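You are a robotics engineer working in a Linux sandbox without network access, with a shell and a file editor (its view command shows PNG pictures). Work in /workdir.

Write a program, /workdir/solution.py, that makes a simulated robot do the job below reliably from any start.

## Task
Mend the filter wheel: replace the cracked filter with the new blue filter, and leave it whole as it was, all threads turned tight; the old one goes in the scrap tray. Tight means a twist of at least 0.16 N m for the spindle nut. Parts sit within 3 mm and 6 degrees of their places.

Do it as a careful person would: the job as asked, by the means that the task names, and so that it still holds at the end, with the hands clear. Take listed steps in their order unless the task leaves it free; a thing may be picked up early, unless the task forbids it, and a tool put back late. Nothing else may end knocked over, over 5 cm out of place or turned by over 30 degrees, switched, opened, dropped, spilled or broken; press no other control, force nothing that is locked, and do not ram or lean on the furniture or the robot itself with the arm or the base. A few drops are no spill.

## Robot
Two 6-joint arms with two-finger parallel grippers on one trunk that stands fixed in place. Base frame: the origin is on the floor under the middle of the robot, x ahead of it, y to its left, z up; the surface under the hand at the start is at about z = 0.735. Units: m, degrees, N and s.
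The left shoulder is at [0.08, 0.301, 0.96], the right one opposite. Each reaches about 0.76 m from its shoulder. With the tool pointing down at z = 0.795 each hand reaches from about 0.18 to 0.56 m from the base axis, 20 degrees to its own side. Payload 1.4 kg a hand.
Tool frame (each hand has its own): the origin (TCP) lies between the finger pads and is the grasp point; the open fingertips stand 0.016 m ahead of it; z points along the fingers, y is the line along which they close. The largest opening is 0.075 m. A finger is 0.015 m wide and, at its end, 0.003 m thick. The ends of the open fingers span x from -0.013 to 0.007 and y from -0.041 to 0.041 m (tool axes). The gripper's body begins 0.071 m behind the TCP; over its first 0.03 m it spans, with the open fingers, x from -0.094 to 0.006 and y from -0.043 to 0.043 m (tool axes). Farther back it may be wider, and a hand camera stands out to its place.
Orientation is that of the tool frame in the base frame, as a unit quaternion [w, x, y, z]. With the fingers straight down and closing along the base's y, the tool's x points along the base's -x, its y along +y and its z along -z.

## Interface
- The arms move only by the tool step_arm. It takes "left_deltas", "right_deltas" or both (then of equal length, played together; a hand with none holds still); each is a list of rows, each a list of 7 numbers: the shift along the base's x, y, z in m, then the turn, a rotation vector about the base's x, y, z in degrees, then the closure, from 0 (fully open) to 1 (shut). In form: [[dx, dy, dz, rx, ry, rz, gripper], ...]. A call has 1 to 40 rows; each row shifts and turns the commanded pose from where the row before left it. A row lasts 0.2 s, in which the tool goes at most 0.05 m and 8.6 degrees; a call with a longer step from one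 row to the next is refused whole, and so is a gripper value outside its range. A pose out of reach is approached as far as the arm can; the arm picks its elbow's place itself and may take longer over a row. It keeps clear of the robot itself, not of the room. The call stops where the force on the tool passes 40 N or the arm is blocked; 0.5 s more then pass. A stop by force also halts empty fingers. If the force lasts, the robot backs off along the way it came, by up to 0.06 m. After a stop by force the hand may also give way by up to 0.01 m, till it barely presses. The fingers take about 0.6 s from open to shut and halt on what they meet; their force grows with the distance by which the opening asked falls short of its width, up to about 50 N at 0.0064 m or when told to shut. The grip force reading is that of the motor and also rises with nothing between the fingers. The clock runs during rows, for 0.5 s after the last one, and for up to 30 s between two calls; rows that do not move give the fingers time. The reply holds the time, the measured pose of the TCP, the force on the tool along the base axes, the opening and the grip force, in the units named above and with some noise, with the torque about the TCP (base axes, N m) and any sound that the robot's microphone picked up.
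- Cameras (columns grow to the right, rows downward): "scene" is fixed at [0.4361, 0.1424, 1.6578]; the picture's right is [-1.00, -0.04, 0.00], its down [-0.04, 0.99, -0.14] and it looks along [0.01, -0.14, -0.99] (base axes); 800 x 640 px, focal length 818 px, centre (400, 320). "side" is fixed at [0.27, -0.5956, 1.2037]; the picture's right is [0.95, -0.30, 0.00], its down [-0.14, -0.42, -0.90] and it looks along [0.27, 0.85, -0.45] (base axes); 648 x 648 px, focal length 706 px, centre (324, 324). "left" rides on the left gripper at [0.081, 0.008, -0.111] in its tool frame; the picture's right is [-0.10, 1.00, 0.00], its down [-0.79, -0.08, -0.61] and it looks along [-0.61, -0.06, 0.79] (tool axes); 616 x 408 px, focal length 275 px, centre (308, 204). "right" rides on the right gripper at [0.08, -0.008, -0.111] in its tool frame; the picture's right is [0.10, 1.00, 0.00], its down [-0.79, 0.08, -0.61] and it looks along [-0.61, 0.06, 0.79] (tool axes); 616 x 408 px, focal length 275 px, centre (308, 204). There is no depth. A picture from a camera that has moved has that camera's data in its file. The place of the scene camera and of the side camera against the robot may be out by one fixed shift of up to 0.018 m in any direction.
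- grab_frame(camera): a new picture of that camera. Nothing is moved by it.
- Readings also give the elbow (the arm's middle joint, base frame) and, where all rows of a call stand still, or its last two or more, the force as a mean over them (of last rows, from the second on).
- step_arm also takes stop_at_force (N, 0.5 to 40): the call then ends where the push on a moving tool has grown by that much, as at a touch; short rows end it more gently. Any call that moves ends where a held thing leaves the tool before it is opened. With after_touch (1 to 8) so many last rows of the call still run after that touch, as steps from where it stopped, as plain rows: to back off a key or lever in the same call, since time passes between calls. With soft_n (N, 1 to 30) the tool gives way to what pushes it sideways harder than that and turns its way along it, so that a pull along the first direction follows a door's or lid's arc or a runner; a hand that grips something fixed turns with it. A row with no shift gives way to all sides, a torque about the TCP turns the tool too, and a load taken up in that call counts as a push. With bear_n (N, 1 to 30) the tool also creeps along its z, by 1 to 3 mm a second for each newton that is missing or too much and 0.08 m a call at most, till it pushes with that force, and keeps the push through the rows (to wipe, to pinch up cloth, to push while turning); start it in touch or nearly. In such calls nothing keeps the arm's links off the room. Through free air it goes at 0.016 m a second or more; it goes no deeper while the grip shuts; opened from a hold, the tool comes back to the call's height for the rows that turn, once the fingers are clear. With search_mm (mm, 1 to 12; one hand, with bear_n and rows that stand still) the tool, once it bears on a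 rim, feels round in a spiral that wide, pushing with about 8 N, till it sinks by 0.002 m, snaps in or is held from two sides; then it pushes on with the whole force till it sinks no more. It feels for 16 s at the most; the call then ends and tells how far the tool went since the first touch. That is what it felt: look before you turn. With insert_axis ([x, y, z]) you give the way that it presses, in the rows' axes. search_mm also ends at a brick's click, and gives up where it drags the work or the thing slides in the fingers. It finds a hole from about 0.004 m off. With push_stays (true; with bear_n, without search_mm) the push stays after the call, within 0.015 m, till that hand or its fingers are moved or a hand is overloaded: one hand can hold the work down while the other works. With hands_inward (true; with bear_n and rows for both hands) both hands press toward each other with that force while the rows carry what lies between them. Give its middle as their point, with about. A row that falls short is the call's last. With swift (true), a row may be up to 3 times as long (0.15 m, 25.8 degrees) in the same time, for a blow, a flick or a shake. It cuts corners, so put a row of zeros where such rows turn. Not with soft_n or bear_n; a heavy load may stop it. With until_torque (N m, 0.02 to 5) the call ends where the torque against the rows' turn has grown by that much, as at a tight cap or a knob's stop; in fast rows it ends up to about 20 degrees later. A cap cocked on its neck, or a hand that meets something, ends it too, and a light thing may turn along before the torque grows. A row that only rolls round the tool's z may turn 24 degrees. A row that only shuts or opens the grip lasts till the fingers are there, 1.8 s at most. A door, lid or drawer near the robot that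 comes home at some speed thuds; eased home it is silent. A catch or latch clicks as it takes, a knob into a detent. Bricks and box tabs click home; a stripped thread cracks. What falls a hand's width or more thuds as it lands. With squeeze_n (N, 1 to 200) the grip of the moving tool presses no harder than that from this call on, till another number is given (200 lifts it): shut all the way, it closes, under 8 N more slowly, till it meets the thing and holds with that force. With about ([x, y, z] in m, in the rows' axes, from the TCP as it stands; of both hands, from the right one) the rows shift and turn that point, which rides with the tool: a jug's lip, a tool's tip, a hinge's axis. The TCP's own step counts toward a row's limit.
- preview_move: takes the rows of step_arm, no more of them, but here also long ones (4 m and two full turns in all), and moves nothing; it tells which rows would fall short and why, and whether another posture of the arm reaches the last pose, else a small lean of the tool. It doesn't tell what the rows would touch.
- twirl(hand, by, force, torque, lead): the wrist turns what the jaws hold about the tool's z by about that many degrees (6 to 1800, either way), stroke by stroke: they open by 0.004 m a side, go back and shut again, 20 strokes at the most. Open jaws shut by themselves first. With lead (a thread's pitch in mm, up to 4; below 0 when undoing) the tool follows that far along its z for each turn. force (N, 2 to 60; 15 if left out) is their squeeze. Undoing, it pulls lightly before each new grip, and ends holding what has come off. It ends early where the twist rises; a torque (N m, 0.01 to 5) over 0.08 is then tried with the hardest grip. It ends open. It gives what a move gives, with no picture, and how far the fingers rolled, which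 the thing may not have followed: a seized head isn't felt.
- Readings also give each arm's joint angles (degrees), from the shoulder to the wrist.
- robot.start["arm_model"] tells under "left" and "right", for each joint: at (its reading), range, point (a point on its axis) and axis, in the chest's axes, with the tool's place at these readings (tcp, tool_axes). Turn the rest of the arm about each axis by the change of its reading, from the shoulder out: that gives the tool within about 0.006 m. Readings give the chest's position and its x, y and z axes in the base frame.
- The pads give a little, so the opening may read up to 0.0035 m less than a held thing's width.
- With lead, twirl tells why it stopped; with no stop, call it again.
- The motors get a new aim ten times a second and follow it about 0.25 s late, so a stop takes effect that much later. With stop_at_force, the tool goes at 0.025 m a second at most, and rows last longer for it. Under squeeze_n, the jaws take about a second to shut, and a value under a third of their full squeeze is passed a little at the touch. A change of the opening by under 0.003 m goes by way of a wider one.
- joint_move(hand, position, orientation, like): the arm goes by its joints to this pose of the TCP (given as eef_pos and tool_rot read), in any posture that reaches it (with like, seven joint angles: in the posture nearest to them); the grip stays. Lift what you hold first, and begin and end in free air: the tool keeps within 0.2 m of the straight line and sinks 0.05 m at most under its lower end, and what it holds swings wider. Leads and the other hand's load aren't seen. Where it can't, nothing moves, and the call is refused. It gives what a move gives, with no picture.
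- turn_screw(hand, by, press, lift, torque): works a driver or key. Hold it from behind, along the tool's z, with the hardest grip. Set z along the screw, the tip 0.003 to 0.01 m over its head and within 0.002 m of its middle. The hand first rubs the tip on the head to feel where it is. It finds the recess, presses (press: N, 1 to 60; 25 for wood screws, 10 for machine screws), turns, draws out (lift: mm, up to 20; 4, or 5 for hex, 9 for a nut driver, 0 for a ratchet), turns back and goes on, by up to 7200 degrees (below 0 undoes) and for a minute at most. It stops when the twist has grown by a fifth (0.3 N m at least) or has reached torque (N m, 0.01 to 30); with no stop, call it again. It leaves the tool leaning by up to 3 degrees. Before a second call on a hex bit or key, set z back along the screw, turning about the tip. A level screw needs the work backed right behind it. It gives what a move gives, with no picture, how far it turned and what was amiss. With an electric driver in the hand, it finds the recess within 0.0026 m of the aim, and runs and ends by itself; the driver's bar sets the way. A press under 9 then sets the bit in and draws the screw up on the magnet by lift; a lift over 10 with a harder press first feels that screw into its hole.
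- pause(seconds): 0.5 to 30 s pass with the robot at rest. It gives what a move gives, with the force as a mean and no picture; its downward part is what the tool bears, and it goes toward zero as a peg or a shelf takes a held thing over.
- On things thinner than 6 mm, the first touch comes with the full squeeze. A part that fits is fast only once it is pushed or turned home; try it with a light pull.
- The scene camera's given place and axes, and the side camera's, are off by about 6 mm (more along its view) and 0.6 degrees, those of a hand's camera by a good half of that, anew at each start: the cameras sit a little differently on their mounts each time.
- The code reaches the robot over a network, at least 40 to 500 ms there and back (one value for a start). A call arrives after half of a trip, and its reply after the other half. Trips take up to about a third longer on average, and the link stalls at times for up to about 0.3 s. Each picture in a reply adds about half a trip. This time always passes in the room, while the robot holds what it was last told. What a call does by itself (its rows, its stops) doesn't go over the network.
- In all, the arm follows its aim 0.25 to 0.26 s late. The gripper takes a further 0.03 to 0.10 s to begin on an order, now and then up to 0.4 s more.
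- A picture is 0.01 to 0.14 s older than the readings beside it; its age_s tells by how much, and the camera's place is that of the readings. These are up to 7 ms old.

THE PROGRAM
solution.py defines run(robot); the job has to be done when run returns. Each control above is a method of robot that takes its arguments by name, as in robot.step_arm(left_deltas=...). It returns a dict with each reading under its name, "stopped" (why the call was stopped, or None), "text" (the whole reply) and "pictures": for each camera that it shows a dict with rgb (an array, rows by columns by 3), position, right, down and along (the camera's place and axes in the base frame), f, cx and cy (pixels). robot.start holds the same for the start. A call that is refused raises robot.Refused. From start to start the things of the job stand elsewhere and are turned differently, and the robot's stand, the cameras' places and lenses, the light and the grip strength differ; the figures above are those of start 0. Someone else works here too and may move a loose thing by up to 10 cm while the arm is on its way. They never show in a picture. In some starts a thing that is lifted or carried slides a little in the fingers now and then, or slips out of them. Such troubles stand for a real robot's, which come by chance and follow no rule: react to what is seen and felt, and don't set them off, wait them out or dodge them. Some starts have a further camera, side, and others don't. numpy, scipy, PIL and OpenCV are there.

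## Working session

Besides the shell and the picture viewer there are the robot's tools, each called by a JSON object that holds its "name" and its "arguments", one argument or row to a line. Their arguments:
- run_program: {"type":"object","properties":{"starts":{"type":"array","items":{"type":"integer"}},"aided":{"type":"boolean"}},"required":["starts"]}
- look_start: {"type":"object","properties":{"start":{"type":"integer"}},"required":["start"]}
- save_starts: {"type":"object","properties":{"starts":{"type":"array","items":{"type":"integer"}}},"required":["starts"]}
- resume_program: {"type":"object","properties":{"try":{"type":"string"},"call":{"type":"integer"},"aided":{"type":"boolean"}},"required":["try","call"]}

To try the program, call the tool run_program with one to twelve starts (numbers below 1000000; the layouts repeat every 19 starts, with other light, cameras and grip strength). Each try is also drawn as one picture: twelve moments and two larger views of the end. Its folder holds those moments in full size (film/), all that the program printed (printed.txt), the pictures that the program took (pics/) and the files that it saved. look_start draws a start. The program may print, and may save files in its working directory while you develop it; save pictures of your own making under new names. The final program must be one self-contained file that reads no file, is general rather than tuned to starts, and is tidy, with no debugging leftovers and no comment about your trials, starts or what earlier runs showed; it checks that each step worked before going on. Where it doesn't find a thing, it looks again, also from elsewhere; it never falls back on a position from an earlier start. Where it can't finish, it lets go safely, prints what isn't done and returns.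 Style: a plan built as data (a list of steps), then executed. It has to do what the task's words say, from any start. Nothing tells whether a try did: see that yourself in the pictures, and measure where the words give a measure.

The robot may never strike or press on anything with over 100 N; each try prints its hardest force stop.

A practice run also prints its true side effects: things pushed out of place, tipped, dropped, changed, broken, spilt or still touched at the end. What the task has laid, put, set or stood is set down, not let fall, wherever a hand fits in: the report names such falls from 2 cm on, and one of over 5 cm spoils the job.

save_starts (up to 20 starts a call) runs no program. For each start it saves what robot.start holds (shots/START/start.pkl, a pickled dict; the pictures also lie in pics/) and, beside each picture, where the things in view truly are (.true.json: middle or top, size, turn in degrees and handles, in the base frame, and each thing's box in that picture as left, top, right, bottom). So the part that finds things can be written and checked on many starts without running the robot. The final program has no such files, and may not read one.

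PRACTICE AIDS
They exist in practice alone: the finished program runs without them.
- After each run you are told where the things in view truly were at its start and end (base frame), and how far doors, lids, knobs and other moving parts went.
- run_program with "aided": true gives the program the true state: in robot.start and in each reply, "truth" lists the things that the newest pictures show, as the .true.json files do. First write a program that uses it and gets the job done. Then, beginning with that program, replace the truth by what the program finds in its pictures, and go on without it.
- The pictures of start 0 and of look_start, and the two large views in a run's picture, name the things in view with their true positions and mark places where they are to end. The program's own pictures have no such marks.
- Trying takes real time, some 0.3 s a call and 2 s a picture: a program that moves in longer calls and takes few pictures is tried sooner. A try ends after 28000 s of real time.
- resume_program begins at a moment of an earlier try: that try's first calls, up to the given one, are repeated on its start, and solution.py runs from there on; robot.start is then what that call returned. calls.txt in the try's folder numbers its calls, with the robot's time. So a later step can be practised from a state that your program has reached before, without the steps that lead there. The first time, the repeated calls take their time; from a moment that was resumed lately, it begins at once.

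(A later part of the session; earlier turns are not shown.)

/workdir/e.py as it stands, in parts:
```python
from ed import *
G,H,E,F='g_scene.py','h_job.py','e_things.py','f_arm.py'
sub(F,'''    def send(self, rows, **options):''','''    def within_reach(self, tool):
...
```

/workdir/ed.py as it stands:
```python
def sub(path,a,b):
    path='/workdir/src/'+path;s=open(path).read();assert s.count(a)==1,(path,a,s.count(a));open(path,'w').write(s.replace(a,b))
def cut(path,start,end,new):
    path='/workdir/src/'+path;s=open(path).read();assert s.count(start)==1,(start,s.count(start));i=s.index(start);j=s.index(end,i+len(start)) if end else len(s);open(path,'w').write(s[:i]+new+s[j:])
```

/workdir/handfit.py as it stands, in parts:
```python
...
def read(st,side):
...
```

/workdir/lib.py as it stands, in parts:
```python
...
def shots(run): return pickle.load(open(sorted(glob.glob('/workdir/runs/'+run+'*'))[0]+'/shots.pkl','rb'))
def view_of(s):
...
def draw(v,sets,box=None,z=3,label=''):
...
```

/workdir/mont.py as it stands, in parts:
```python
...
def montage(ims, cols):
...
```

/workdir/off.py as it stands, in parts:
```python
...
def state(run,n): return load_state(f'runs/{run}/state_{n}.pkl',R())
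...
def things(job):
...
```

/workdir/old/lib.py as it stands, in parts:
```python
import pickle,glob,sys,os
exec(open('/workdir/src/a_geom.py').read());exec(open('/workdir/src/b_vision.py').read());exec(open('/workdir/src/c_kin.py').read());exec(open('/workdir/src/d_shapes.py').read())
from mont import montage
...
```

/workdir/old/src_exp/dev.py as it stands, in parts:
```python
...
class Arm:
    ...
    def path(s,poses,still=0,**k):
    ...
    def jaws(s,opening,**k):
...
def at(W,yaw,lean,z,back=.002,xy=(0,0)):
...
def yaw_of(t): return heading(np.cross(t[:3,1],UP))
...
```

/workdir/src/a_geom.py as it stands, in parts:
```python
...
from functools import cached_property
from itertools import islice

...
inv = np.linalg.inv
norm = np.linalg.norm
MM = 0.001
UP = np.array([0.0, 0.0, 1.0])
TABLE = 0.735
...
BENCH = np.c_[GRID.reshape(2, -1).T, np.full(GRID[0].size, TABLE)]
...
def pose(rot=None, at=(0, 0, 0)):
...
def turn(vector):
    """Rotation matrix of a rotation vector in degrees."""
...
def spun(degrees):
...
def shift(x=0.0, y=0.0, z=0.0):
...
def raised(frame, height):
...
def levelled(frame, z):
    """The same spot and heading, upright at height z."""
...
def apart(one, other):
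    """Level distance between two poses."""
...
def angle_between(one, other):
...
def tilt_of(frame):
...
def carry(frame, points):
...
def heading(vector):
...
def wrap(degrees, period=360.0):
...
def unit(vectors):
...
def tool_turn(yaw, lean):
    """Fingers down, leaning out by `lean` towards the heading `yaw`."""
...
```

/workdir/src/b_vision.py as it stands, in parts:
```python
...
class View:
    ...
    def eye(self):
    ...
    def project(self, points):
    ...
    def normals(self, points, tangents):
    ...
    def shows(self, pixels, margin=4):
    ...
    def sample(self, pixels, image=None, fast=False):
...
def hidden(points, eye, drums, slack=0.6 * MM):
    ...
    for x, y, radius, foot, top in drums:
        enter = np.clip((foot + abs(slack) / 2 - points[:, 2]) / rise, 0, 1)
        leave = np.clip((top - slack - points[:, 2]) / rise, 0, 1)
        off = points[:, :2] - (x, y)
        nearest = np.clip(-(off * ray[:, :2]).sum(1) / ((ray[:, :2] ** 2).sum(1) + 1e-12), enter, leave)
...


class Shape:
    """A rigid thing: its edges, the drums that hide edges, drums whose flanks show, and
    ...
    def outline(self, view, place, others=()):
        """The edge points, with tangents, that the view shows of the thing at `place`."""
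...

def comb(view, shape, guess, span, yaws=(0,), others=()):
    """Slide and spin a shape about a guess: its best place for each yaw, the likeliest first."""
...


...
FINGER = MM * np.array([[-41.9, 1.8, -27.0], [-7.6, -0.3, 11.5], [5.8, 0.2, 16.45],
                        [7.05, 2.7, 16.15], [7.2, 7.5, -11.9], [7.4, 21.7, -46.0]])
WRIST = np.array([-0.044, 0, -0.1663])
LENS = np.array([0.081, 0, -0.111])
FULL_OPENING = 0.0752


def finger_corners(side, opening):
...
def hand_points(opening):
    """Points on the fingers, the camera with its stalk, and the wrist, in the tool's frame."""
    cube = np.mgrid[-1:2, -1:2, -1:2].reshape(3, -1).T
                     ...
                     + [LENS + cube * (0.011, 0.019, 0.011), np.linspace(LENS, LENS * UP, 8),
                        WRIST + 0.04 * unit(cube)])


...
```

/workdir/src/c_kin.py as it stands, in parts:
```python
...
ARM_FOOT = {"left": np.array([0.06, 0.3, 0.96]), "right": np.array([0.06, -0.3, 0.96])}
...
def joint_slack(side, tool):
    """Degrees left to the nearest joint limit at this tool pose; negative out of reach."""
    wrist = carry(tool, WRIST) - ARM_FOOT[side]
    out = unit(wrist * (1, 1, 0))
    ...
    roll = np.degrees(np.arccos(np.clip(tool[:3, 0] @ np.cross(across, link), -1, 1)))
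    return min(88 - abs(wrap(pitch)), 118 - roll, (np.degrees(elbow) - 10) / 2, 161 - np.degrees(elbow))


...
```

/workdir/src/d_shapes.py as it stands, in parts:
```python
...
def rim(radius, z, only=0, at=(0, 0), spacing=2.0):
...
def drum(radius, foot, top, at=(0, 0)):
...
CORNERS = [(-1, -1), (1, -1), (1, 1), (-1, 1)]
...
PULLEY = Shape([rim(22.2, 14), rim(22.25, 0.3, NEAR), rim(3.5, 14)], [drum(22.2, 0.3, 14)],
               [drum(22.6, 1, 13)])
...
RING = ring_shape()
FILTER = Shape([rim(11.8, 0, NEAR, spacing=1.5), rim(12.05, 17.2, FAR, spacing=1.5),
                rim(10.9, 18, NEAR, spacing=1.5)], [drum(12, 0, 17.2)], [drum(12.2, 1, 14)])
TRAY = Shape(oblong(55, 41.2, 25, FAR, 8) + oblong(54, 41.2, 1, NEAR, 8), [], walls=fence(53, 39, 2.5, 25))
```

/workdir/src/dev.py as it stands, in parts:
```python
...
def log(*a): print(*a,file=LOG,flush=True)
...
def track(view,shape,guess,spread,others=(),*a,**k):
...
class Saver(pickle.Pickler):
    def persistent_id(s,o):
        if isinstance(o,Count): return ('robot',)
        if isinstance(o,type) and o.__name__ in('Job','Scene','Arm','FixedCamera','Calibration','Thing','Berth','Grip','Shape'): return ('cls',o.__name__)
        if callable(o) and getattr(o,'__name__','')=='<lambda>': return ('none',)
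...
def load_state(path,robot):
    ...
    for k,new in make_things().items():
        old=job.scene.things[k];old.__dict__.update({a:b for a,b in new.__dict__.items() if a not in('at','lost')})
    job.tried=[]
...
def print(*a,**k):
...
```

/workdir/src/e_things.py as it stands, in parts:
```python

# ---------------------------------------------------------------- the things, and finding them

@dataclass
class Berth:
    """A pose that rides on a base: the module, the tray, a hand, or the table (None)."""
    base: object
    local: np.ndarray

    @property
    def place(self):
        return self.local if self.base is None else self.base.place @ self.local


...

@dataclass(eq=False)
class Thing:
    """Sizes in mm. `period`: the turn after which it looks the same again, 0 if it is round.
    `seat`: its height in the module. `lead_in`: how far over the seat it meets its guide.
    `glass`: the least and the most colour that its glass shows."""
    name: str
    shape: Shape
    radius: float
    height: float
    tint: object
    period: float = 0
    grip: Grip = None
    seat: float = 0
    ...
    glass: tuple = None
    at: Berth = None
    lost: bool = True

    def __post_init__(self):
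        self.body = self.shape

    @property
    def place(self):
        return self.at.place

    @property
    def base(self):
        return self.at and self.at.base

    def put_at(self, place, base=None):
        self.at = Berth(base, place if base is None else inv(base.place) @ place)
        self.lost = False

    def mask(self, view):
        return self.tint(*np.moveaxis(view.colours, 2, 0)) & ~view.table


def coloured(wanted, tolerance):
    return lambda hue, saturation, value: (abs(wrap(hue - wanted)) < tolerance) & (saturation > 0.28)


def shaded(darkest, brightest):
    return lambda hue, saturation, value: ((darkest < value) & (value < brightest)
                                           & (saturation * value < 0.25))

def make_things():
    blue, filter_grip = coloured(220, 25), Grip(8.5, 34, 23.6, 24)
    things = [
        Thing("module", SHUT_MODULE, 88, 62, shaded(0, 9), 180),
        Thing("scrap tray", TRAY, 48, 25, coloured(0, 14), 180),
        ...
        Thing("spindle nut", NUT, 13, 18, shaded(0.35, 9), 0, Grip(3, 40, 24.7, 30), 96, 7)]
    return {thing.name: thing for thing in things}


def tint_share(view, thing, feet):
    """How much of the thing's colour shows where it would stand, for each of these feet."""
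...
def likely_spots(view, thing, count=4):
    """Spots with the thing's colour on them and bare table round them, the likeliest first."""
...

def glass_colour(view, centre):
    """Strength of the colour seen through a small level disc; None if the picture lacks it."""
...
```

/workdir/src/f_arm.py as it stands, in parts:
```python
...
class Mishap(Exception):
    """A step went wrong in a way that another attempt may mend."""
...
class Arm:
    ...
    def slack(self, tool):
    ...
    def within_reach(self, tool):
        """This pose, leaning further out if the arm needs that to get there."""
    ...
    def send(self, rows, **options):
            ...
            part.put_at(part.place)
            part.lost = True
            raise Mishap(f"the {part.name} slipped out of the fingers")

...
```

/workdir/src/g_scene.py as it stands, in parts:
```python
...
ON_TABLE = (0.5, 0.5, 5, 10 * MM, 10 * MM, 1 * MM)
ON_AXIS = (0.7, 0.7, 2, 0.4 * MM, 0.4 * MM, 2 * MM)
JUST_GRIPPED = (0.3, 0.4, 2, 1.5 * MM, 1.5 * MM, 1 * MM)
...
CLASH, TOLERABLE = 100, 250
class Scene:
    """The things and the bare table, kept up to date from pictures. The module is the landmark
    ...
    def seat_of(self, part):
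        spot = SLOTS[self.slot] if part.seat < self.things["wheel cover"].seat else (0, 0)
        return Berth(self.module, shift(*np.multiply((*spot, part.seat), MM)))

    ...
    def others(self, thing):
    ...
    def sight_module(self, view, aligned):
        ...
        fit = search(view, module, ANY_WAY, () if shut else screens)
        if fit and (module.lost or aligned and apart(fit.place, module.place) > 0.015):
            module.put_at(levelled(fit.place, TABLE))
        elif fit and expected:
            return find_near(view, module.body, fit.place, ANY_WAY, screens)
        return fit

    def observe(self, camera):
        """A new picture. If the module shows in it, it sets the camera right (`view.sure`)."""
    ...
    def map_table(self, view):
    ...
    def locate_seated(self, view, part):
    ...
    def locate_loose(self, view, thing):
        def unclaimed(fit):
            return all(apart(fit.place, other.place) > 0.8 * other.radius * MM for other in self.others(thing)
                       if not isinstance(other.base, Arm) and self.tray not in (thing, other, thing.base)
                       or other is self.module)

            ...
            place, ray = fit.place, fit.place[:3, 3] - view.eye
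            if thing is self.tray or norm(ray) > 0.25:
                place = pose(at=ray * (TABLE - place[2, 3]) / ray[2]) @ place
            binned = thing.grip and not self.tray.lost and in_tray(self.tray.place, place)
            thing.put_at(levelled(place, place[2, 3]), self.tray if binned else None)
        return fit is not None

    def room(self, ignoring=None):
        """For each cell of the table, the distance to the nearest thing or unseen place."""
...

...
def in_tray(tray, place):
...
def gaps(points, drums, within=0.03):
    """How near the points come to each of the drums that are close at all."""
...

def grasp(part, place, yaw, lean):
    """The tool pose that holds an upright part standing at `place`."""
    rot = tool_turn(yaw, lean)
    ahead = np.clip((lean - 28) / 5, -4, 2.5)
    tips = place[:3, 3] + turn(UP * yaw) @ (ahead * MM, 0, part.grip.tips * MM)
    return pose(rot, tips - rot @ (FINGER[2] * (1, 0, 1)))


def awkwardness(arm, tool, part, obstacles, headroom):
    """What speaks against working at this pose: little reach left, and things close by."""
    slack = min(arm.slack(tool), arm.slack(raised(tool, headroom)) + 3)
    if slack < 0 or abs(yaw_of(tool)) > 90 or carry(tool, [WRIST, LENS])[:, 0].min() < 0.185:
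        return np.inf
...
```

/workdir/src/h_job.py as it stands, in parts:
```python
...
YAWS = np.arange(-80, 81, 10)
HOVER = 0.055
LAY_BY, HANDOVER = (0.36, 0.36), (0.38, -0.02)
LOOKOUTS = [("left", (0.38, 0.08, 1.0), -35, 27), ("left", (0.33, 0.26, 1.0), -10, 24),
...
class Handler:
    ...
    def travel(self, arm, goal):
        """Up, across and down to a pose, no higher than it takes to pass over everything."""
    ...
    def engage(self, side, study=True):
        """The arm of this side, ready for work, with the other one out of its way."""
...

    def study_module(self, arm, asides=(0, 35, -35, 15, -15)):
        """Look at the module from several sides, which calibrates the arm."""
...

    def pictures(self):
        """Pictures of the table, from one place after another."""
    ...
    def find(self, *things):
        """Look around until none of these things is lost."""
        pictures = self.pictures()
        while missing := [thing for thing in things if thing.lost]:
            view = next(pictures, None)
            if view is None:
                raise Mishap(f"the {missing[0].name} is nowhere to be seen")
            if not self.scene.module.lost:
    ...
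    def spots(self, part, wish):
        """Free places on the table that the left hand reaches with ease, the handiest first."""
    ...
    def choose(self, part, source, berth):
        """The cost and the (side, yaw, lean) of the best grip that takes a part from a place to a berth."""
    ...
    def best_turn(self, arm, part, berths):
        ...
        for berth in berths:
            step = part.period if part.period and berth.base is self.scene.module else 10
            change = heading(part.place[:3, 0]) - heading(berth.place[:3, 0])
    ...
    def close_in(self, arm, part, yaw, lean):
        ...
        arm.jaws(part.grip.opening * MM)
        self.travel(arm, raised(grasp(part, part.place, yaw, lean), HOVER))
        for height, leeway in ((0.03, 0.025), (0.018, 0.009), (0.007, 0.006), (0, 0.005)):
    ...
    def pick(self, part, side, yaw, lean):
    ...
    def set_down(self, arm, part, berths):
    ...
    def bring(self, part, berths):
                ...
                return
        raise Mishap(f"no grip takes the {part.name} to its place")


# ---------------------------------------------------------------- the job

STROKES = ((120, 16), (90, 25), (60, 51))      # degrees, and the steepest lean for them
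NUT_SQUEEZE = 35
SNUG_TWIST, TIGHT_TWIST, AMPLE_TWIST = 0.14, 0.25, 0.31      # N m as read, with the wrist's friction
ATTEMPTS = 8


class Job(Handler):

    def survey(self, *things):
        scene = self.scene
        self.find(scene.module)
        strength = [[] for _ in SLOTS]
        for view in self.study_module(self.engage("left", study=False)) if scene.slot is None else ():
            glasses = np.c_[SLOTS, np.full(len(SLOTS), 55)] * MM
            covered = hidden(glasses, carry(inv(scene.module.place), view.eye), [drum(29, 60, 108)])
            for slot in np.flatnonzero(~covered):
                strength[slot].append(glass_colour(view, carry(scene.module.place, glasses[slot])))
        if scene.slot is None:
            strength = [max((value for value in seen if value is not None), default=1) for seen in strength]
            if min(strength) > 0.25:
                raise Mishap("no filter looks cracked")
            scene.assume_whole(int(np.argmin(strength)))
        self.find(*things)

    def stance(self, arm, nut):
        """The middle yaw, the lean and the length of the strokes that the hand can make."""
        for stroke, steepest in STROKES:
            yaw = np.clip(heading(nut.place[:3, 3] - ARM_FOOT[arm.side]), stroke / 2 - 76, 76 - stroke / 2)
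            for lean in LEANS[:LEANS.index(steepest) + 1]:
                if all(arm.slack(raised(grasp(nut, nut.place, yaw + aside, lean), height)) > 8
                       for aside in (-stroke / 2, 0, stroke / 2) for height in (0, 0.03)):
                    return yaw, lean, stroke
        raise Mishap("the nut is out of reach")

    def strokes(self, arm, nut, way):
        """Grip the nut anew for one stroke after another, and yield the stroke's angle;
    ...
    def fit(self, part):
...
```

```bash
cd /workdir; mkdir -p old/src_027 && cp src/* old/src_027/; python3 - <<'E'
from ed import *
sub('c_kin.py',"(np.degrees(elbow) - 10) / 2","(np.degrees(elbow) - 18) / 2")
sub('c_kin.py','"""Degrees left to the nearest joint limit at this tool pose; negative out of reach."""','"""Degrees left to the nearest joint limit at this tool pose; negative out of reach.\n    A nearly straight elbow counts as a limit, since the readings go astray there."""')
sub('h_job.py',"self.travel(arm, raised(grasp(part, part.place, yaw, lean), HOVER))","self.travel(arm, arm.within_reach(raised(grasp(part, part.place, yaw, lean), HOVER)))")
sub('g_scene.py',"""        if fit and (module.lost or aligned and apart(fit.place, module.place) > 0.015):
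            module.put_at""","""        if fit and (module.lost or aligned and apart(fit.place, module.place) > 0.015):
            if expected and (abs(fit.place[2, 3] - TABLE) > 0.007 or tilt_of(fit.place) > 1.5):
                return None
            module.put_at""")
E
cat > t2.py <<'E'
from lib import *
ims=[]
for run,idx in(('025_start4',range(51,74)),('026_start4',range(165,200))):
    S=shots(run)
    for i in idx:
        if i>=len(S): break
        s=S[i];T=[t for t in s['truth'] if t['name']=='spindle nut']
        if not T: continue
        v=view_of(s);c=np.array(T[0]['centre']);u=v.project(c);d=norm(c-v.eye)
        if not v.shows(u[None],20)[0]: continue
        print(run,i,s['tag'],T[0]['centre'],T[0].get('tilt'),T[0]['yaw'],f"{d:.2f} {v.focal/d/1e3:.2f}")
        ims.append(draw(v,[],(u[0]-35,u[1]-35,u[0]+35,u[1]+35),4,f"{run[:3]}:{i}"))
cv2.imwrite('v/a.png',montage(ims[:28],7))
print(S[170]['truth'][:2])
E
python3 t2.py
```

```text
025_start4 51 s:pictures [0.494, 0.202, 0.804] 180 -34.0 0.89 0.74
025_start4 52 s:pictures [0.494, 0.202, 0.804] 180 -34.0 1.20 0.74
025_start4 54 l:pictures [0.494, 0.202, 0.804] 180 -34.0 0.40 0.70
025_start4 56 l:pictures [0.494, 0.202, 0.804] 180 -34.0 0.39 0.70
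025_start4 58 l:pictures [0.494, 0.202, 0.804] 180 -34.0 0.43 0.64
025_start4 59 r:study_module [0.494, 0.202, 0.804] 180 -34.0 0.35 0.78
025_start4 60 r:study_module [0.494, 0.202, 0.804] 180 -34.0 0.41 0.67
025_start4 61 r:study_module [0.494, 0.202, 0.804] 180 -34.0 0.39 0.71
025_start4 62 r:pictures [0.494, 0.202, 0.804] 180 -34.0 0.55 0.50
025_start4 64 s:pictures [0.494, 0.202, 0.804] 180 -34.0 0.89 0.74
025_start4 65 s:pictures [0.494, 0.202, 0.804] 180 -34.0 1.20 0.74
025_start4 67 l:pictures [0.494, 0.202, 0.804] 180 -34.0 0.40 0.69
025_start4 69 l:pictures [0.494, 0.202, 0.804] 180 -34.0 0.39 0.71
025_start4 71 l:pictures [0.494, 0.202, 0.804] 180 -34.0 0.42 0.65
025_start4 72 r:pictures [0.494, 0.202, 0.804] 180 -34.0 0.55 0.50
025_start4 73 r:pictures [0.494, 0.202, 0.804] 180 -34.0 0.58 0.47
026_start4 165 s:pictures [0.407, 0.303, 0.748] 90 20.0 0.96 0.68
026_start4 166 s:pictures [0.407, 0.303, 0.748] 90 20.0 1.28 0.70
026_start4 168 l:pictures [0.407, 0.303, 0.748] 90 20.0 0.38 0.73
026_start4 169 l:pictures [0.407, 0.303, 0.748] 90 20.0 0.41 0.68
026_start4 174 r:pictures [0.407, 0.303, 0.748] 90 20.0 0.66 0.42
026_start4 175 s:pictures [0.407, 0.303, 0.748] 90 20.0 0.96 0.68
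026_start4 176 s:pictures [0.407, 0.303, 0.748] 90 20.0 1.28 0.70
026_start4 178 l:pictures [0.407, 0.303, 0.748] 90 20.0 0.38 0.73
026_start4 179 l:pictures [0.407, 0.303, 0.748] 90 20.0 0.41 0.67
026_start4 184 r:pictures [0.407, 0.303, 0.748] 90 20.0 0.66 0.42
026_start4 185 l:close_in [0.407, 0.303, 0.748] 90 20.0 0.20 1.37
026_start4 186 l:close_in [0.407, 0.303, 0.748] 90 20.0 0.20 1.37
026_start4 187 s:pictures [0.407, 0.303, 0.748] 90 20.0 0.96 0.68
026_start4 188 s:pictures [0.407, 0.303, 0.748] 90 20.0 1.28 0.70
026_start4 190 l:pictures [0.407, 0.303, 0.748] 90 20.0 0.37 0.74
026_start4 191 l:pictures [0.407, 0.303, 0.748] 90 20.0 0.41 0.67
026_start4 196 r:pictures [0.407, 0.303, 0.748] 90 20.0 0.66 0.42
026_start4 197 s:pictures [0.407, 0.303, 0.748] 90 20.0 0.96 0.68
026_start4 198 s:pictures [0.407, 0.303, 0.748] 90 20.0 1.28 0.70
[{'name': 'filter module', 'centre': [0.539, 0.208, 0.786], 'size': [0.16, 0.16, 0.103], 'yaw': -97.0, 'tilt': 0, 'foot_top_z': [0.735, 0.838]}, {'name': 'blue filter', 'centre': [0.494, 0.213, 0.776], 'size': [0.025, 0.025, 0.018], 'yaw': 68.0, 'tilt': 0, 'foot_top_z': [0.767, 0.785]}]
```

View /workdir/v/a.png

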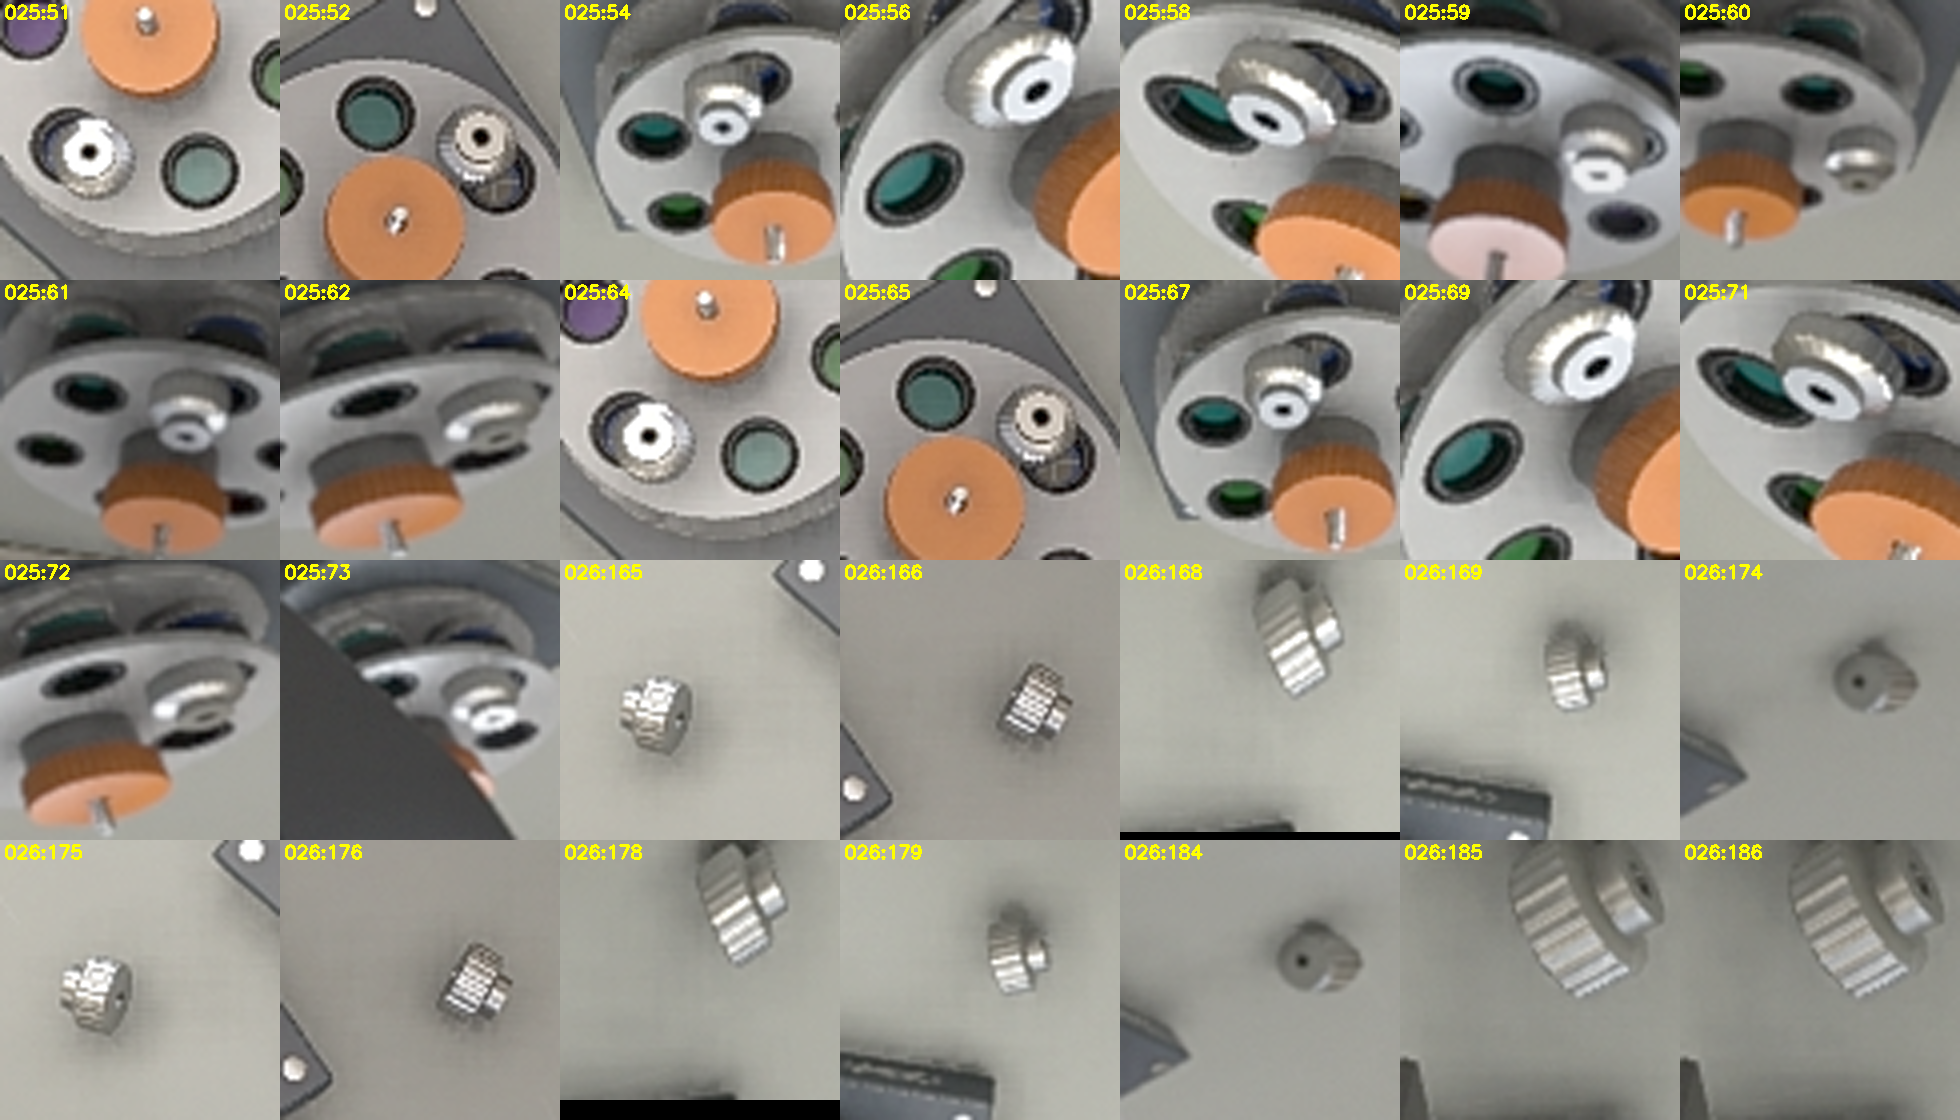

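```bash
cd /workdir; python3 - <<'E'
from ed import *
# ---- vision
sub('b_vision.py',"""        enter = np.clip((foot + abs(slack) / 2 - points[:, 2]) / rise, 0, 1)
        leave = np.clip((top - slack - points[:, 2]) / rise, 0, 1)
""","""        levels = np.array([[foot + abs(slack) / 2], [top - slack]])
        enter, leave = np.sort(np.clip((levels - points[:, 2]) / rise, 0, 1), axis=0)
""")
sub('b_vision.py',"""@dataclass
class Fit:""",'''class Tumbled(Shape):
    """A shape that `rest` turns over; `bulk` is an upright drum round it."""

    def __init__(self, shape, rest, bulk):
        super().__init__([], [bulk])
        self.inner, self.rest = shape, rest

    def contour(self, eye):
        points, tangents, facing = self.inner.contour(carry(inv(self.rest), eye))
        return carry(self.rest, points), tangents @ self.rest[:3, :3].T, facing


@dataclass
class Fit:''')
cut('b_vision.py','def comb(view','\n\n# ------',
'''def slide(view, shape, guess, span, others=()):
    """Slide a shape about a guess: how well it lies on edges at best, and where that is."""
    points, tangents = shape.outline(view, guess, others)
    if len(points) < 15:
        return 0.0, guess
    pitch = 1.4 * norm(view.eye - guess[:3, 3]) / view.focal
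    line = np.arange(-span, span + 1e-9, max(pitch, span / 22))
    grid = np.stack(np.meshgrid(line, line, 0), -1).reshape(-1, 3)
    thin = slice(None, None, 1 + len(points) // 120)
    points, tangents = carry(guess, points[thin]), tangents[thin] @ guess[:3, :3].T
    pixels, out = view.project(points + grid[:, None]), 1.3 * view.normals(points, tangents)
    step = norm(view.sample(pixels + out, fast=True) - view.sample(pixels - out, fast=True), axis=-1)
    score = (step / (step + 12) * view.shows(pixels)).mean(1)
    return score.max(), pose(at=grid[score.argmax()]) @ guess


def comb(view, shape, guess, span, yaws=(0,), others=()):
    """Slide and spin a shape about a guess: its best place for each yaw, the likeliest first."""
    found = [slide(view, shape, guess @ spun(yaw), span, others) for yaw in yaws]
    return [place for score, place in sorted(found, key=lambda pair: -pair[0]) if score]
''')
sub('b_vision.py','''    """Points on the fingers, the camera with its stalk, and the wrist, in the tool's frame."""''','''    """Points on the fingers, the camera with its stalk, the body and the wrist, in the tool's frame."""''')
sub('b_vision.py',"WRIST + 0.04 * unit(cube)])","BODY + cube * (0.05, 0.043, 0.015), WRIST + 0.04 * unit(cube)])")
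sub('b_vision.py',"LENS = np.array([0.081, 0, -0.111])\n","LENS = np.array([0.081, 0, -0.111])\nBODY = np.array([-0.044, 0, -0.086])\nPAD = np.array([0.0005, 0, 0.009])\n")
# ---- shapes
sub('d_shapes.py',"TRAY = Shape(",'''NUT_ALL_ROUND = Shape([rim(12.1, 18.3), rim(13.05, 7.3), rim(7.7, 0), rim(3.4, 18.3), rim(3.4, 0)],
                      [drum(12.1, 7, 18.3), drum(7.7, 0, 8)], [drum(13.2, 8, 16), drum(7.8, 0, 5.3)])
PULLEY_ALL_ROUND = Shape([rim(22.2, 14), rim(22.2, 0), rim(3.5, 14), rim(3.5, 0)], [drum(22.2, 0, 14)], PULLEY.flanks)
RING_ALL_ROUND = Shape([rim(15.65, 0), rim(15.75, 13), rim(12.4, 17)], RING.drums, RING.flanks)
FILTER_ALL_ROUND = Shape([rim(11.8, 0), rim(12.05, 17.2)], FILTER.drums, FILTER.flanks)
TRAY = Shape(''')
# ---- things
sub('e_things.py','''    """A pose that rides on a base: the module, the tray, a hand, or the table (None)."""
    base: object
    local: np.ndarray
''','''    """A pose that rides on a base: the module, the tray, a hand, or the table (None).
    In a `keyed` one, a part that is not round has to keep to its heading."""
    base: object
    local: np.ndarray
    keyed: bool = False
''')
sub('e_things.py','''@dataclass(eq=False)
class Thing:''','''@dataclass(eq=False)
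class Posture:
    """A way to rest. A part's place is always the upright frame on its footprint, and `rest` is its
    own frame in that one. `waist`: how high the pads hold it if it has tumbled (mm)."""
    shape: Shape
    rest: np.ndarray
    period: float = 0
    waist: float = None


@dataclass(eq=False)
class Thing:''')
cut('e_things.py','''    at: Berth = None
    lost''','''    @property
    def place(self):
        return self.at.place''','''    at: Berth = None
    lost: bool = True
    fallen: bool = False

    def __post_init__(self):
        self.postures = [Posture(self.shape, np.eye(4), self.period)]
        self.rest_in(self.postures[0])

    def may_tumble(self, all_round, waist, reversible=False):
        """Add the postures on its side, with its top along x, and on its head."""
        lying = shift(-waist * MM, 0, self.radius * MM) @ pose(turn((0, 90, 0)))
        bulk = drum(self.radius, 0, 2 * self.radius)
        self.postures.append(Posture(Tumbled(all_round, lying, bulk), lying, 180, self.radius))
        if not reversible:
            inverted, bulk = pose(turn((0, 180, 0)), UP * self.height * MM), drum(self.radius, 0, self.height)
            self.postures.append(Posture(Tumbled(all_round, inverted, bulk), inverted, 0, 10.5))

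    def rest_in(self, posture):
        self.posture, self.shape, self.body, self.period = posture, posture.shape, posture.shape, posture.period

    @property
    def upright(self):
        return self.posture is self.postures[0]

    @property
    def lying(self):
        return not self.upright and self.period > 0

''')
sub('e_things.py','''    things = [
        Thing("module"''','''    things = {thing.name: thing for thing in (
        Thing("module"''')
sub('e_things.py','''96, 7)]
    return {thing.name: thing for thing in things}
''','''96, 7))}
    things["new filter"].may_tumble(FILTER_ALL_ROUND, 11)
    things["cracked filter"].may_tumble(FILTER_ALL_ROUND, 11)
    things["baffle ring"].may_tumble(RING_ALL_ROUND, 10.5)
    things["belt pulley"].may_tumble(PULLEY_ALL_ROUND, 10.5, reversible=True)
    things["spindle nut"].may_tumble(NUT_ALL_ROUND, 12.5)
    return things
''')
sub('f_arm.py',"            part.lost = True\n","            part.lost = part.fallen = True\n")
# ---- scene
sub('g_scene.py',"shift(*np.multiply((*spot, part.seat), MM)))","shift(*np.multiply((*spot, part.seat), MM)), keyed=True)")
sub('g_scene.py','''        def unclaimed(fit):
            return all(''','''        def unclaimed(fit):
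            if thing.fallen and apart(fit.place, thing.place) < 0.015:
                return True
            return all(''')
cut('g_scene.py','def grasp(part','\n\ndef awkwardness','''def grasp(part, place, yaw, lean):
    """The tool pose that holds a part resting at `place`; one that lies is held across its axis."""
    if part.lying:
        yaw = yaw + wrap(heading(place[:3, 0]) - yaw, 180)
    rot = tool_turn(yaw, lean)
    if not part.upright:
        return pose(rot, place[:3, 3] + UP * part.posture.waist * MM - rot @ PAD)
    ahead = np.clip((lean - 28) / 5, -4, 2.5)
    tips = place[:3, 3] + turn(UP * yaw) @ (ahead * MM, 0, part.grip.tips * MM)
    return pose(rot, tips - rot @ (FINGER[2] * (1, 0, 1)))
''')
sub('g_scene.py',"abs(yaw_of(tool)) > 90 or","abs(yaw_of(tool)) > 90 + 10 * part.lying or")
sub('h_job.py',"step = part.period if part.period and berth.base is self.scene.module else 10","step = part.period if part.period and berth.keyed else 10")
E
cat > t2.py <<'E'
from off import *
import time
# effect of the stricter elbow margin and the body points on the choices in all recent runs
for run in sorted(glob.glob('runs/027_*')):
    run=run[5:];out=[]
    for n,name in((3,'belt pulley'),(4,'wheel cover'),(5,'baffle ring'),(6,'cracked filter'),(7,'new filter'),(8,'baffle ring'),(9,'wheel cover'),(10,'belt pulley'),(11,'spindle nut')):
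        if not os.path.exists(f'runs/{run}/state_{n}.pkl'): continue
        job=DEV['job']=state(run,n);p=job.scene.things[name]
        B=list(islice(job.spots(p,LAY_BY),1)) if n<6 else [Berth(job.scene.tray,shift(z=.004))] if n==6 else [job.scene.seat_of(p)]
        c,g=job.choose(p,p.at,B[0]);out.append(f"{c:.0f}/{g[2] if g else '-'}")
    job=DEV['job']=state(run,1);print(run,*out,job.stance(job.arms['left'],job.scene.things['spindle nut']))
E
python3 - <<'E'
import re
s=open('/workdir/src/dev.py').read()
s=s.replace("'Grip','Shape')","'Grip','Shape','Posture','Tumbled')")
s=s.replace("old=job.scene.things[k];old.__dict__.update({a:b for a,b in new.__dict__.items() if a not in('at','lost')})","old=job.scene.things[k];i=old.postures.index(old.posture) if hasattr(old,'postures') else 0;old.__dict__.update({a:b for a,b in new.__dict__.items() if a not in('at','lost','fallen')});old.rest_in(old.postures[i])")
open('/workdir/src/dev.py','w').write(s)
E
time python3 t2.py; grep -h "choose" runs/027_start*/log.txt | awk '{print $(NF-4),$(NF-1)}' | head -5
```

```text
027_start100 (np.float64(-16.31378206088811), 22, 90)
027_start102 3/13 4/13 5/10 6/25 4/10 5/10 3/13 4/13 2/13 (np.float64(-9.572349745671302), 10, 120)
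027_start104 4/19 5/19 5/10 inf/- inf/- 5/10 5/19 4/19 3/19 (np.float64(-12.513224435912333), 16, 120)
027_start105 4/13 4/16 6/10 inf/- inf/- 6/10 4/16 4/13 3/13 (np.float64(-16.0), 10, 120)
027_start108 3/10 4/10 5/10 inf/- 5/22 5/10 3/10 3/10 2/10 (np.float64(-2.201691305050348), 10, 120)
027_start109 3/10 4/10 6/19 4/13 inf/- 5/10 3/10 3/10 2/10 (np.float64(2.904031830737881), 10, 120)
027_start113 3/10 3/10 5/10 inf/- 283/25 5/10 3/10 3/10 2/10 (np.float64(-16.0), 10, 120)
027_start95 3/10 3/10 5/10 inf/- 163/25 5/10 3/10 3/10 2/10 (np.float64(-12.348083705701244), 10, 120)
027_start96 4/19 4/19 5/10 inf/- inf/- 5/10 4/19 4/19 3/19 (np.float64(-24.163933404293086), 16, 90)
027_start97 3/10 3/10 6/10 4/19 inf/- 6/10 3/10 3/10 2/10 (np.float64(-14.802915060562091), 10, 120)
027_start98 4/13 4/16 5/10 inf/- 5/22 5/10 4/16 4/13 3/16 (np.float64(-11.23097946100761), 10, 120)
027_start99 4/16 4/16 6/10 inf/- 5/22 5/10 4/16 4/16 3/16 (np.float64(-8.287854403733672), 10, 120)
(np.float64(3.1171307599504035), 10))
(np.float64(3.4306367339473742), 10))
(np.float64(4.89247730847793), 10))
(np.float64(4.967818448147761), 25))
(np.float64(3.547206426175066), 10))
real	1m39.686s
user	1m35.760s
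sys	0m3.907s
```

```bash
cd /workdir; python3 - <<'E'
from ed import *
sub('e_things.py',"def glass_colour(view",'''def hunt(view, part, feet, span, others):
    """Guesses (posture, place) at a fallen part near any of these feet: the likeliest few of each posture."""
    feet = feet[tint_share(view, part, feet) > 0.1]
    for posture in part.postures:
        yaws = range(0, 360, 15) if posture.waist and posture.period else range(0, posture.period or 1, 4)
        found = [slide(view, posture.shape, pose(turn(UP * yaw), foot), span, others) for foot in feet for yaw in yaws]
        for score, place in sorted(found, key=lambda pair: -pair[0])[:3 + len(yaws) // 6]:
            if score:
                yield posture, place


def glass_colour(view''')
sub('g_scene.py',"ON_AXIS =","FALLEN = (3, 3, 8, 6 * MM, 6 * MM, 3 * MM)\nON_AXIS =")
sub('g_scene.py',"    def room(self, ignoring=None):",'''    def ledges(self, part, spots):
        """These spots, each put on top of what is under it."""
        drums = self.obstacles(part)[0]
        under = norm(spots[:, None, :2] - drums[:, :2], axis=2) < drums[:, 2]
        on_plate = (abs(carry(inv(self.module.place), spots)[:, :2]) < 0.08).all(1)
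        return np.c_[spots[:, :2], np.maximum((under * drums[:, 3]).max(1), TABLE + 0.0205 * on_plate)]

    def is_new(self, spot, part):
        """Whether a spot was bare before, and no other thing has been put there."""
        return (self.bare[norm(BENCH - spot, axis=1) < 0.016].mean() > 0.4
                and all(norm(spot[:2] - other.place[:2, 3]) > other.radius * MM for other in self.others(part)))

    def identify(self, views, part, spot, span):
        """Tell a fallen part's posture and place from close pictures of a spot; False if it is not there."""
        line, screens = np.arange(-span, span + MM, 0.02), self.screens(part)
        feet = self.ledges(part, spot + np.stack(np.meshgrid(line, line, 0), -1).reshape(-1, 3))
        best, found = 0.5, None
        for posture, guess in (guess for view in views for guess in hunt(view, part, feet, 0.014, screens)):
            fits = [track(view, posture.shape, slide(view, posture.shape, guess, 7 * MM, screens)[1], FALLEN, screens)
                    for view in views]
            expected = not part.lost and posture is part.posture and (
                not part.lying or angle_between(guess, part.place) < 45)
            merit = sum(fit.count for fit in fits) / (15 + sum(fit.count / max(fit.share, 0.01) for fit in fits))
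            if merit + 0.08 * expected > best and all(
                    tint_share(view, part, fit.place[None, :3, 3])[0] > 0.25 for view, fit in zip(views, fits)):
                best, found = merit + 0.08 * expected, (posture, fits[-1].place)
        part.lost = found is None
        if found:
            part.rest_in(found[0])
            self.settle(part, found[1])
        return not part.lost

    def room(self, ignoring=None):''')
sub('g_scene.py','''            binned = thing.grip and not self.tray.lost and in_tray(self.tray.place, place)
            thing.put_at(levelled(place, place[2, 3]), self.tray if binned else None)
        return fit is not None
''','''            self.settle(thing, place)
        return fit is not None

    def settle(self, thing, place):
        binned = thing.grip and not self.tray.lost and in_tray(self.tray.place, place)
        thing.put_at(levelled(place, place[2, 3]), self.tray if binned else None)
''')
sub('g_scene.py',"if thing is self.tray or norm(ray) > 0.25:","if thing is self.tray or norm(ray) > 0.25 and not thing.fallen:")
cut('h_job.py','    def study_module(self','    def pictures(self)','''    def vantages(self, arm, spot, height, asides):
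        """Poses from which the hand's camera looks down on a spot: one for each side that allows it."""
        points, drums = hand_points(FULL_OPENING), np.vstack(self.scene.obstacles())
        for aside in asides:
            yaw = heading(spot - ARM_FOOT[arm.side]) + aside
            for up, lean in product(height + np.arange(3) * 0.03, (*range(12, 46, 4), 6, 0)):
                lens = spot + turn(UP * yaw) @ ((0.03 - up) * np.tan(np.radians(lean + 21)), 0, up)
                tool = pose(tool_turn(yaw, lean), lens) @ shift(*-LENS)
                if (arm.slack(tool) > 8 and abs(yaw) < 90 and clear_of_trunk(tool)
                        and gaps(carry(tool, points), drums).min(initial=1) > 0.015):
                    yield tool
                    break

    def study_module(self, arm):
        """Look at the module from several sides, which calibrates the arm."""
        views = []
        for tool in self.vantages(arm, self.scene.module.place[:3, 3], 0.27, (0, 35, -35, 15, -15)):
            self.travel(arm, tool)
            view = self.scene.observe(arm)
            if view.sure:
                self.scene.map_table(view)
                views.append(view)
            if len(views) == 3:
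                break
        if len(views) < 2:
            raise Mishap(f"the {arm.side} camera does not find the module")
        return views

''')
sub('a_geom.py',"import islice","import islice, product")
sub('g_scene.py',"or carry(tool, [WRIST, LENS])[:, 0].min() < 0.185:","or not clear_of_trunk(tool):")
sub('g_scene.py',"def awkwardness(arm",'''def clear_of_trunk(tool):
    return carry(tool, [WRIST, LENS])[:, 0].min() > 0.185


def awkwardness(arm''')
sub('h_job.py','''        pictures = self.pictures()
        while missing := [thing for thing in things if thing.lost]:
            view = next(pictures, None)
            if view is None:
''','''        for thing in things:
            if thing.fallen:
                self.rescue(thing)
        pictures = self.pictures()
        while missing := [thing for thing in things if thing.lost]:
            view = next(pictures, None)
            if view is None:
                missing[0].fallen = bool(missing[0].grip)
''')
sub('h_job.py','''        raise Mishap(f"no grip takes the {part.name} to its place")
''','''        raise Mishap(f"no grip takes the {part.name} to its place")

    # ---- fallen parts

    def suspects(self, part):
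        """Spots, with a span, where a fallen part may be: new marks on the table, the module, the tray."""
        scene = self.scene
        for index, view in enumerate(self.pictures(), 1):
            if scene.locate_seated(view, part) if part.at else False:
                return
            yield from ((spot, 0.02) for spot in likely_spots(view, part, 8) if scene.is_new(spot, part))
            if index == len(self.cameras):
                quarters = carry(scene.module.place, [(0.043 * x, 0.043 * y, 0.04) for x, y in CORNERS])
                yield from ((spot, 0.05) for spot in (*quarters, scene.tray.place[:3, 3]))

    def examine(self, part, spot, span=0.01):
        """Look for a fallen part about a spot, closely and from two sides; tells whether it is there."""
        for side, arm in self.arms.items():
            tools, views = list(islice(self.vantages(arm, spot, 0.16, (30, -30, 0, 55, -55)), 2)), []
            for tool in tools if len(tools) == 2 else ():
                self.engage(side).jaws(FULL_OPENING)
                self.travel(arm, tool)
                views.append(self.scene.observe(arm))
            if views:
                return self.scene.identify(views, part, spot, span)
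        return False

    def track_down(self, part):
        part.rest_in(part.postures[0])
        visited = []
        for spot, span in self.suspects(part):
            if all(norm(spot - old) > 0.02 for old in visited) and self.examine(part, spot, span):
                break
            visited.append(spot)
        if part.lost:
            raise Mishap(f"the fallen {part.name} is nowhere to be seen")

    def turning_place(self, part):
        """A berth and a yaw at which the left hand can lean both ways; where the part rests, if that will do."""
        arm, obstacles = self.arms["left"], self.scene.obstacles(part)
        options = [(part.at, yaw) for yaw in YAWS if part.place[2, 3] < TABLE + 0.008 and part.base is None]
        options += [(Berth(None, pose(turn(UP * yaw), spot.place[:3, 3]), keyed=True), yaw)
                    for spot in islice(self.spots(part, TURNING_SPOT), 12) for yaw in YAWS]
        costs = [8 * (berth is not part.at) + sum(
            awkwardness(arm, grasp(part, berth.place, yaw, lean), part, obstacles, HOVER) for lean in TURNING_LEANS)
            for berth, yaw in options]
        if min(costs, default=np.inf) > CLASH:
            raise Mishap(f"there is no room to turn the {part.name} over")
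        return options[np.argmin(costs)]

    def tip_over(self, part, yaw, posture):
        """Give a tumbled part a quarter turn, gripped with the hand leaning one way, and set down leaning the other."""
        if not part.lying:
            part.put_at(pose(turn(UP * yaw), part.place[:3, 3]))
        berth = Berth(None, levelled(part.place, TABLE), keyed=True)
        arm = self.pick(part, "left", yaw, TURNING_LEANS[abs(wrap(heading(part.place[:3, 0]) - yaw)) > 90])
        part.put_at(part.place @ part.posture.rest @ inv(posture.rest), arm)
        part.rest_in(posture)
        self.set_down(arm, part, [berth])

    def rescue(self, part):
        """Find a fallen part and stand it upright on the table, unless it has dropped onto its seat."""
        for _ in range(7):
            if part.lost:
                self.track_down(part)
            if part.base is self.scene.module or part.upright and part.place[2, 3] < TABLE + 0.008:
                part.fallen = False
                return
            if part.upright:
                self.bring(part, list(islice(self.spots(part, LAY_BY), 3)))
                continue
            berth, yaw = self.turning_place(part)
            if berth is part.at:
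                self.tip_over(part, yaw, part.postures[part.postures.index(part.posture) - 1])
            else:
                self.bring(part, [berth])
            self.examine(part, part.place[:3, 3])
        raise Mishap(f"the {part.name} does not come to stand upright")
''')
sub('h_job.py',"LAY_BY, HANDOVER = (0.36, 0.36), (0.38, -0.02)","LAY_BY, HANDOVER, TURNING_SPOT = (0.36, 0.36), (0.38, -0.02), (0.34, 0.28)\nTURNING_LEANS = (-40, 50)")
E
cat > x_lay.py <<'E'
def lay(job,part):
    """dev: upright -> lying -> inverted, by the reverse quarter turn; pictures at each stage"""
    sc=job.scene
    for target in (1,2):
        if target>=len(part.postures): break
        if part.upright:
            job.find(part)
            up=part.postures[0];part.rest_in(part.postures[-1]);berth,yaw=job.turning_place(part);part.rest_in(up)
            if berth is not part.at: job.bring(part,[berth])
            up.waist=float(np.round(-part.postures[1].rest[0,3]/MM,1));part.postures.append(up);part.postures[0]=Posture(up.shape,up.rest,0);up.period=0
            part.put_at(pose(turn(UP*yaw),part.place[:3,3]));berth=Berth(None,levelled(part.place,TABLE),keyed=True)
            arm=job.pick(part,'left',yaw,50);part.postures[0]=part.postures.pop();up.waist=None
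        else:
            yaw=heading(part.place[:3,0]);berth=Berth(None,levelled(part.place,TABLE),keyed=True)
            arm=job.pick(part,'left',yaw,50)
        P=part.postures[target];part.put_at(part.place@part.posture.rest@inv(P.rest),arm);part.rest_in(P)
        job.set_down(arm,part,[berth]);part.fallen=True
        keep=part.at;log('LAID',part.name,target)
        part.lost=True;ok=job.examine(part,keep.place[:3,3])
        print('laid',part.name,target,'seen',ok and part.postures.index(part.posture),ok and (part.place-keep.place)[:3,3]*1e3,ok and round(angle_between(part.place,keep.place)))
        if not ok or part.posture is not P or part.lying and angle_between(part.place,keep.place)>45: part.at=keep;part.lost=False;part.rest_in(P)
def extra(job):
    for name in NAMES:
        part=job.scene.things[name]
        try:
            lay(job,part)
            print('rescued',name,job.perform(Job.rescue,name))
        except Mishap as m: print('lay failed',name,m);job.recover()
NAMES=['new filter']
E
cat >> src/dev.py <<'E'
_identify=Scene.identify
def identify(s,views,part,spot,span):
    t=time.time();n=len(getattr(views[-1],'fits',[]));DEV['quiet']=True;ok=_identify(s,views,part,spot,span);DEV['quiet']=False
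    v=views[-1];v.fits=getattr(v,'fits',[])[:n]+([(part.shape,Fit(part.place,1,1,None),(),v.camera)] if ok else [])
    log(f"       identify {part.name} at{spot*1e3} span{span}: {ok and part.postures.index(part.posture)} {ok and (part.place[:3,3]-spot)*1e3} heading{ok and heading(part.place[:3,0]):.0f} {time.time()-t:.1f}s")
    return ok
Scene.identify=identify
E
sh build.sh None 1 x_lay.py
```

```text
(no output)
```

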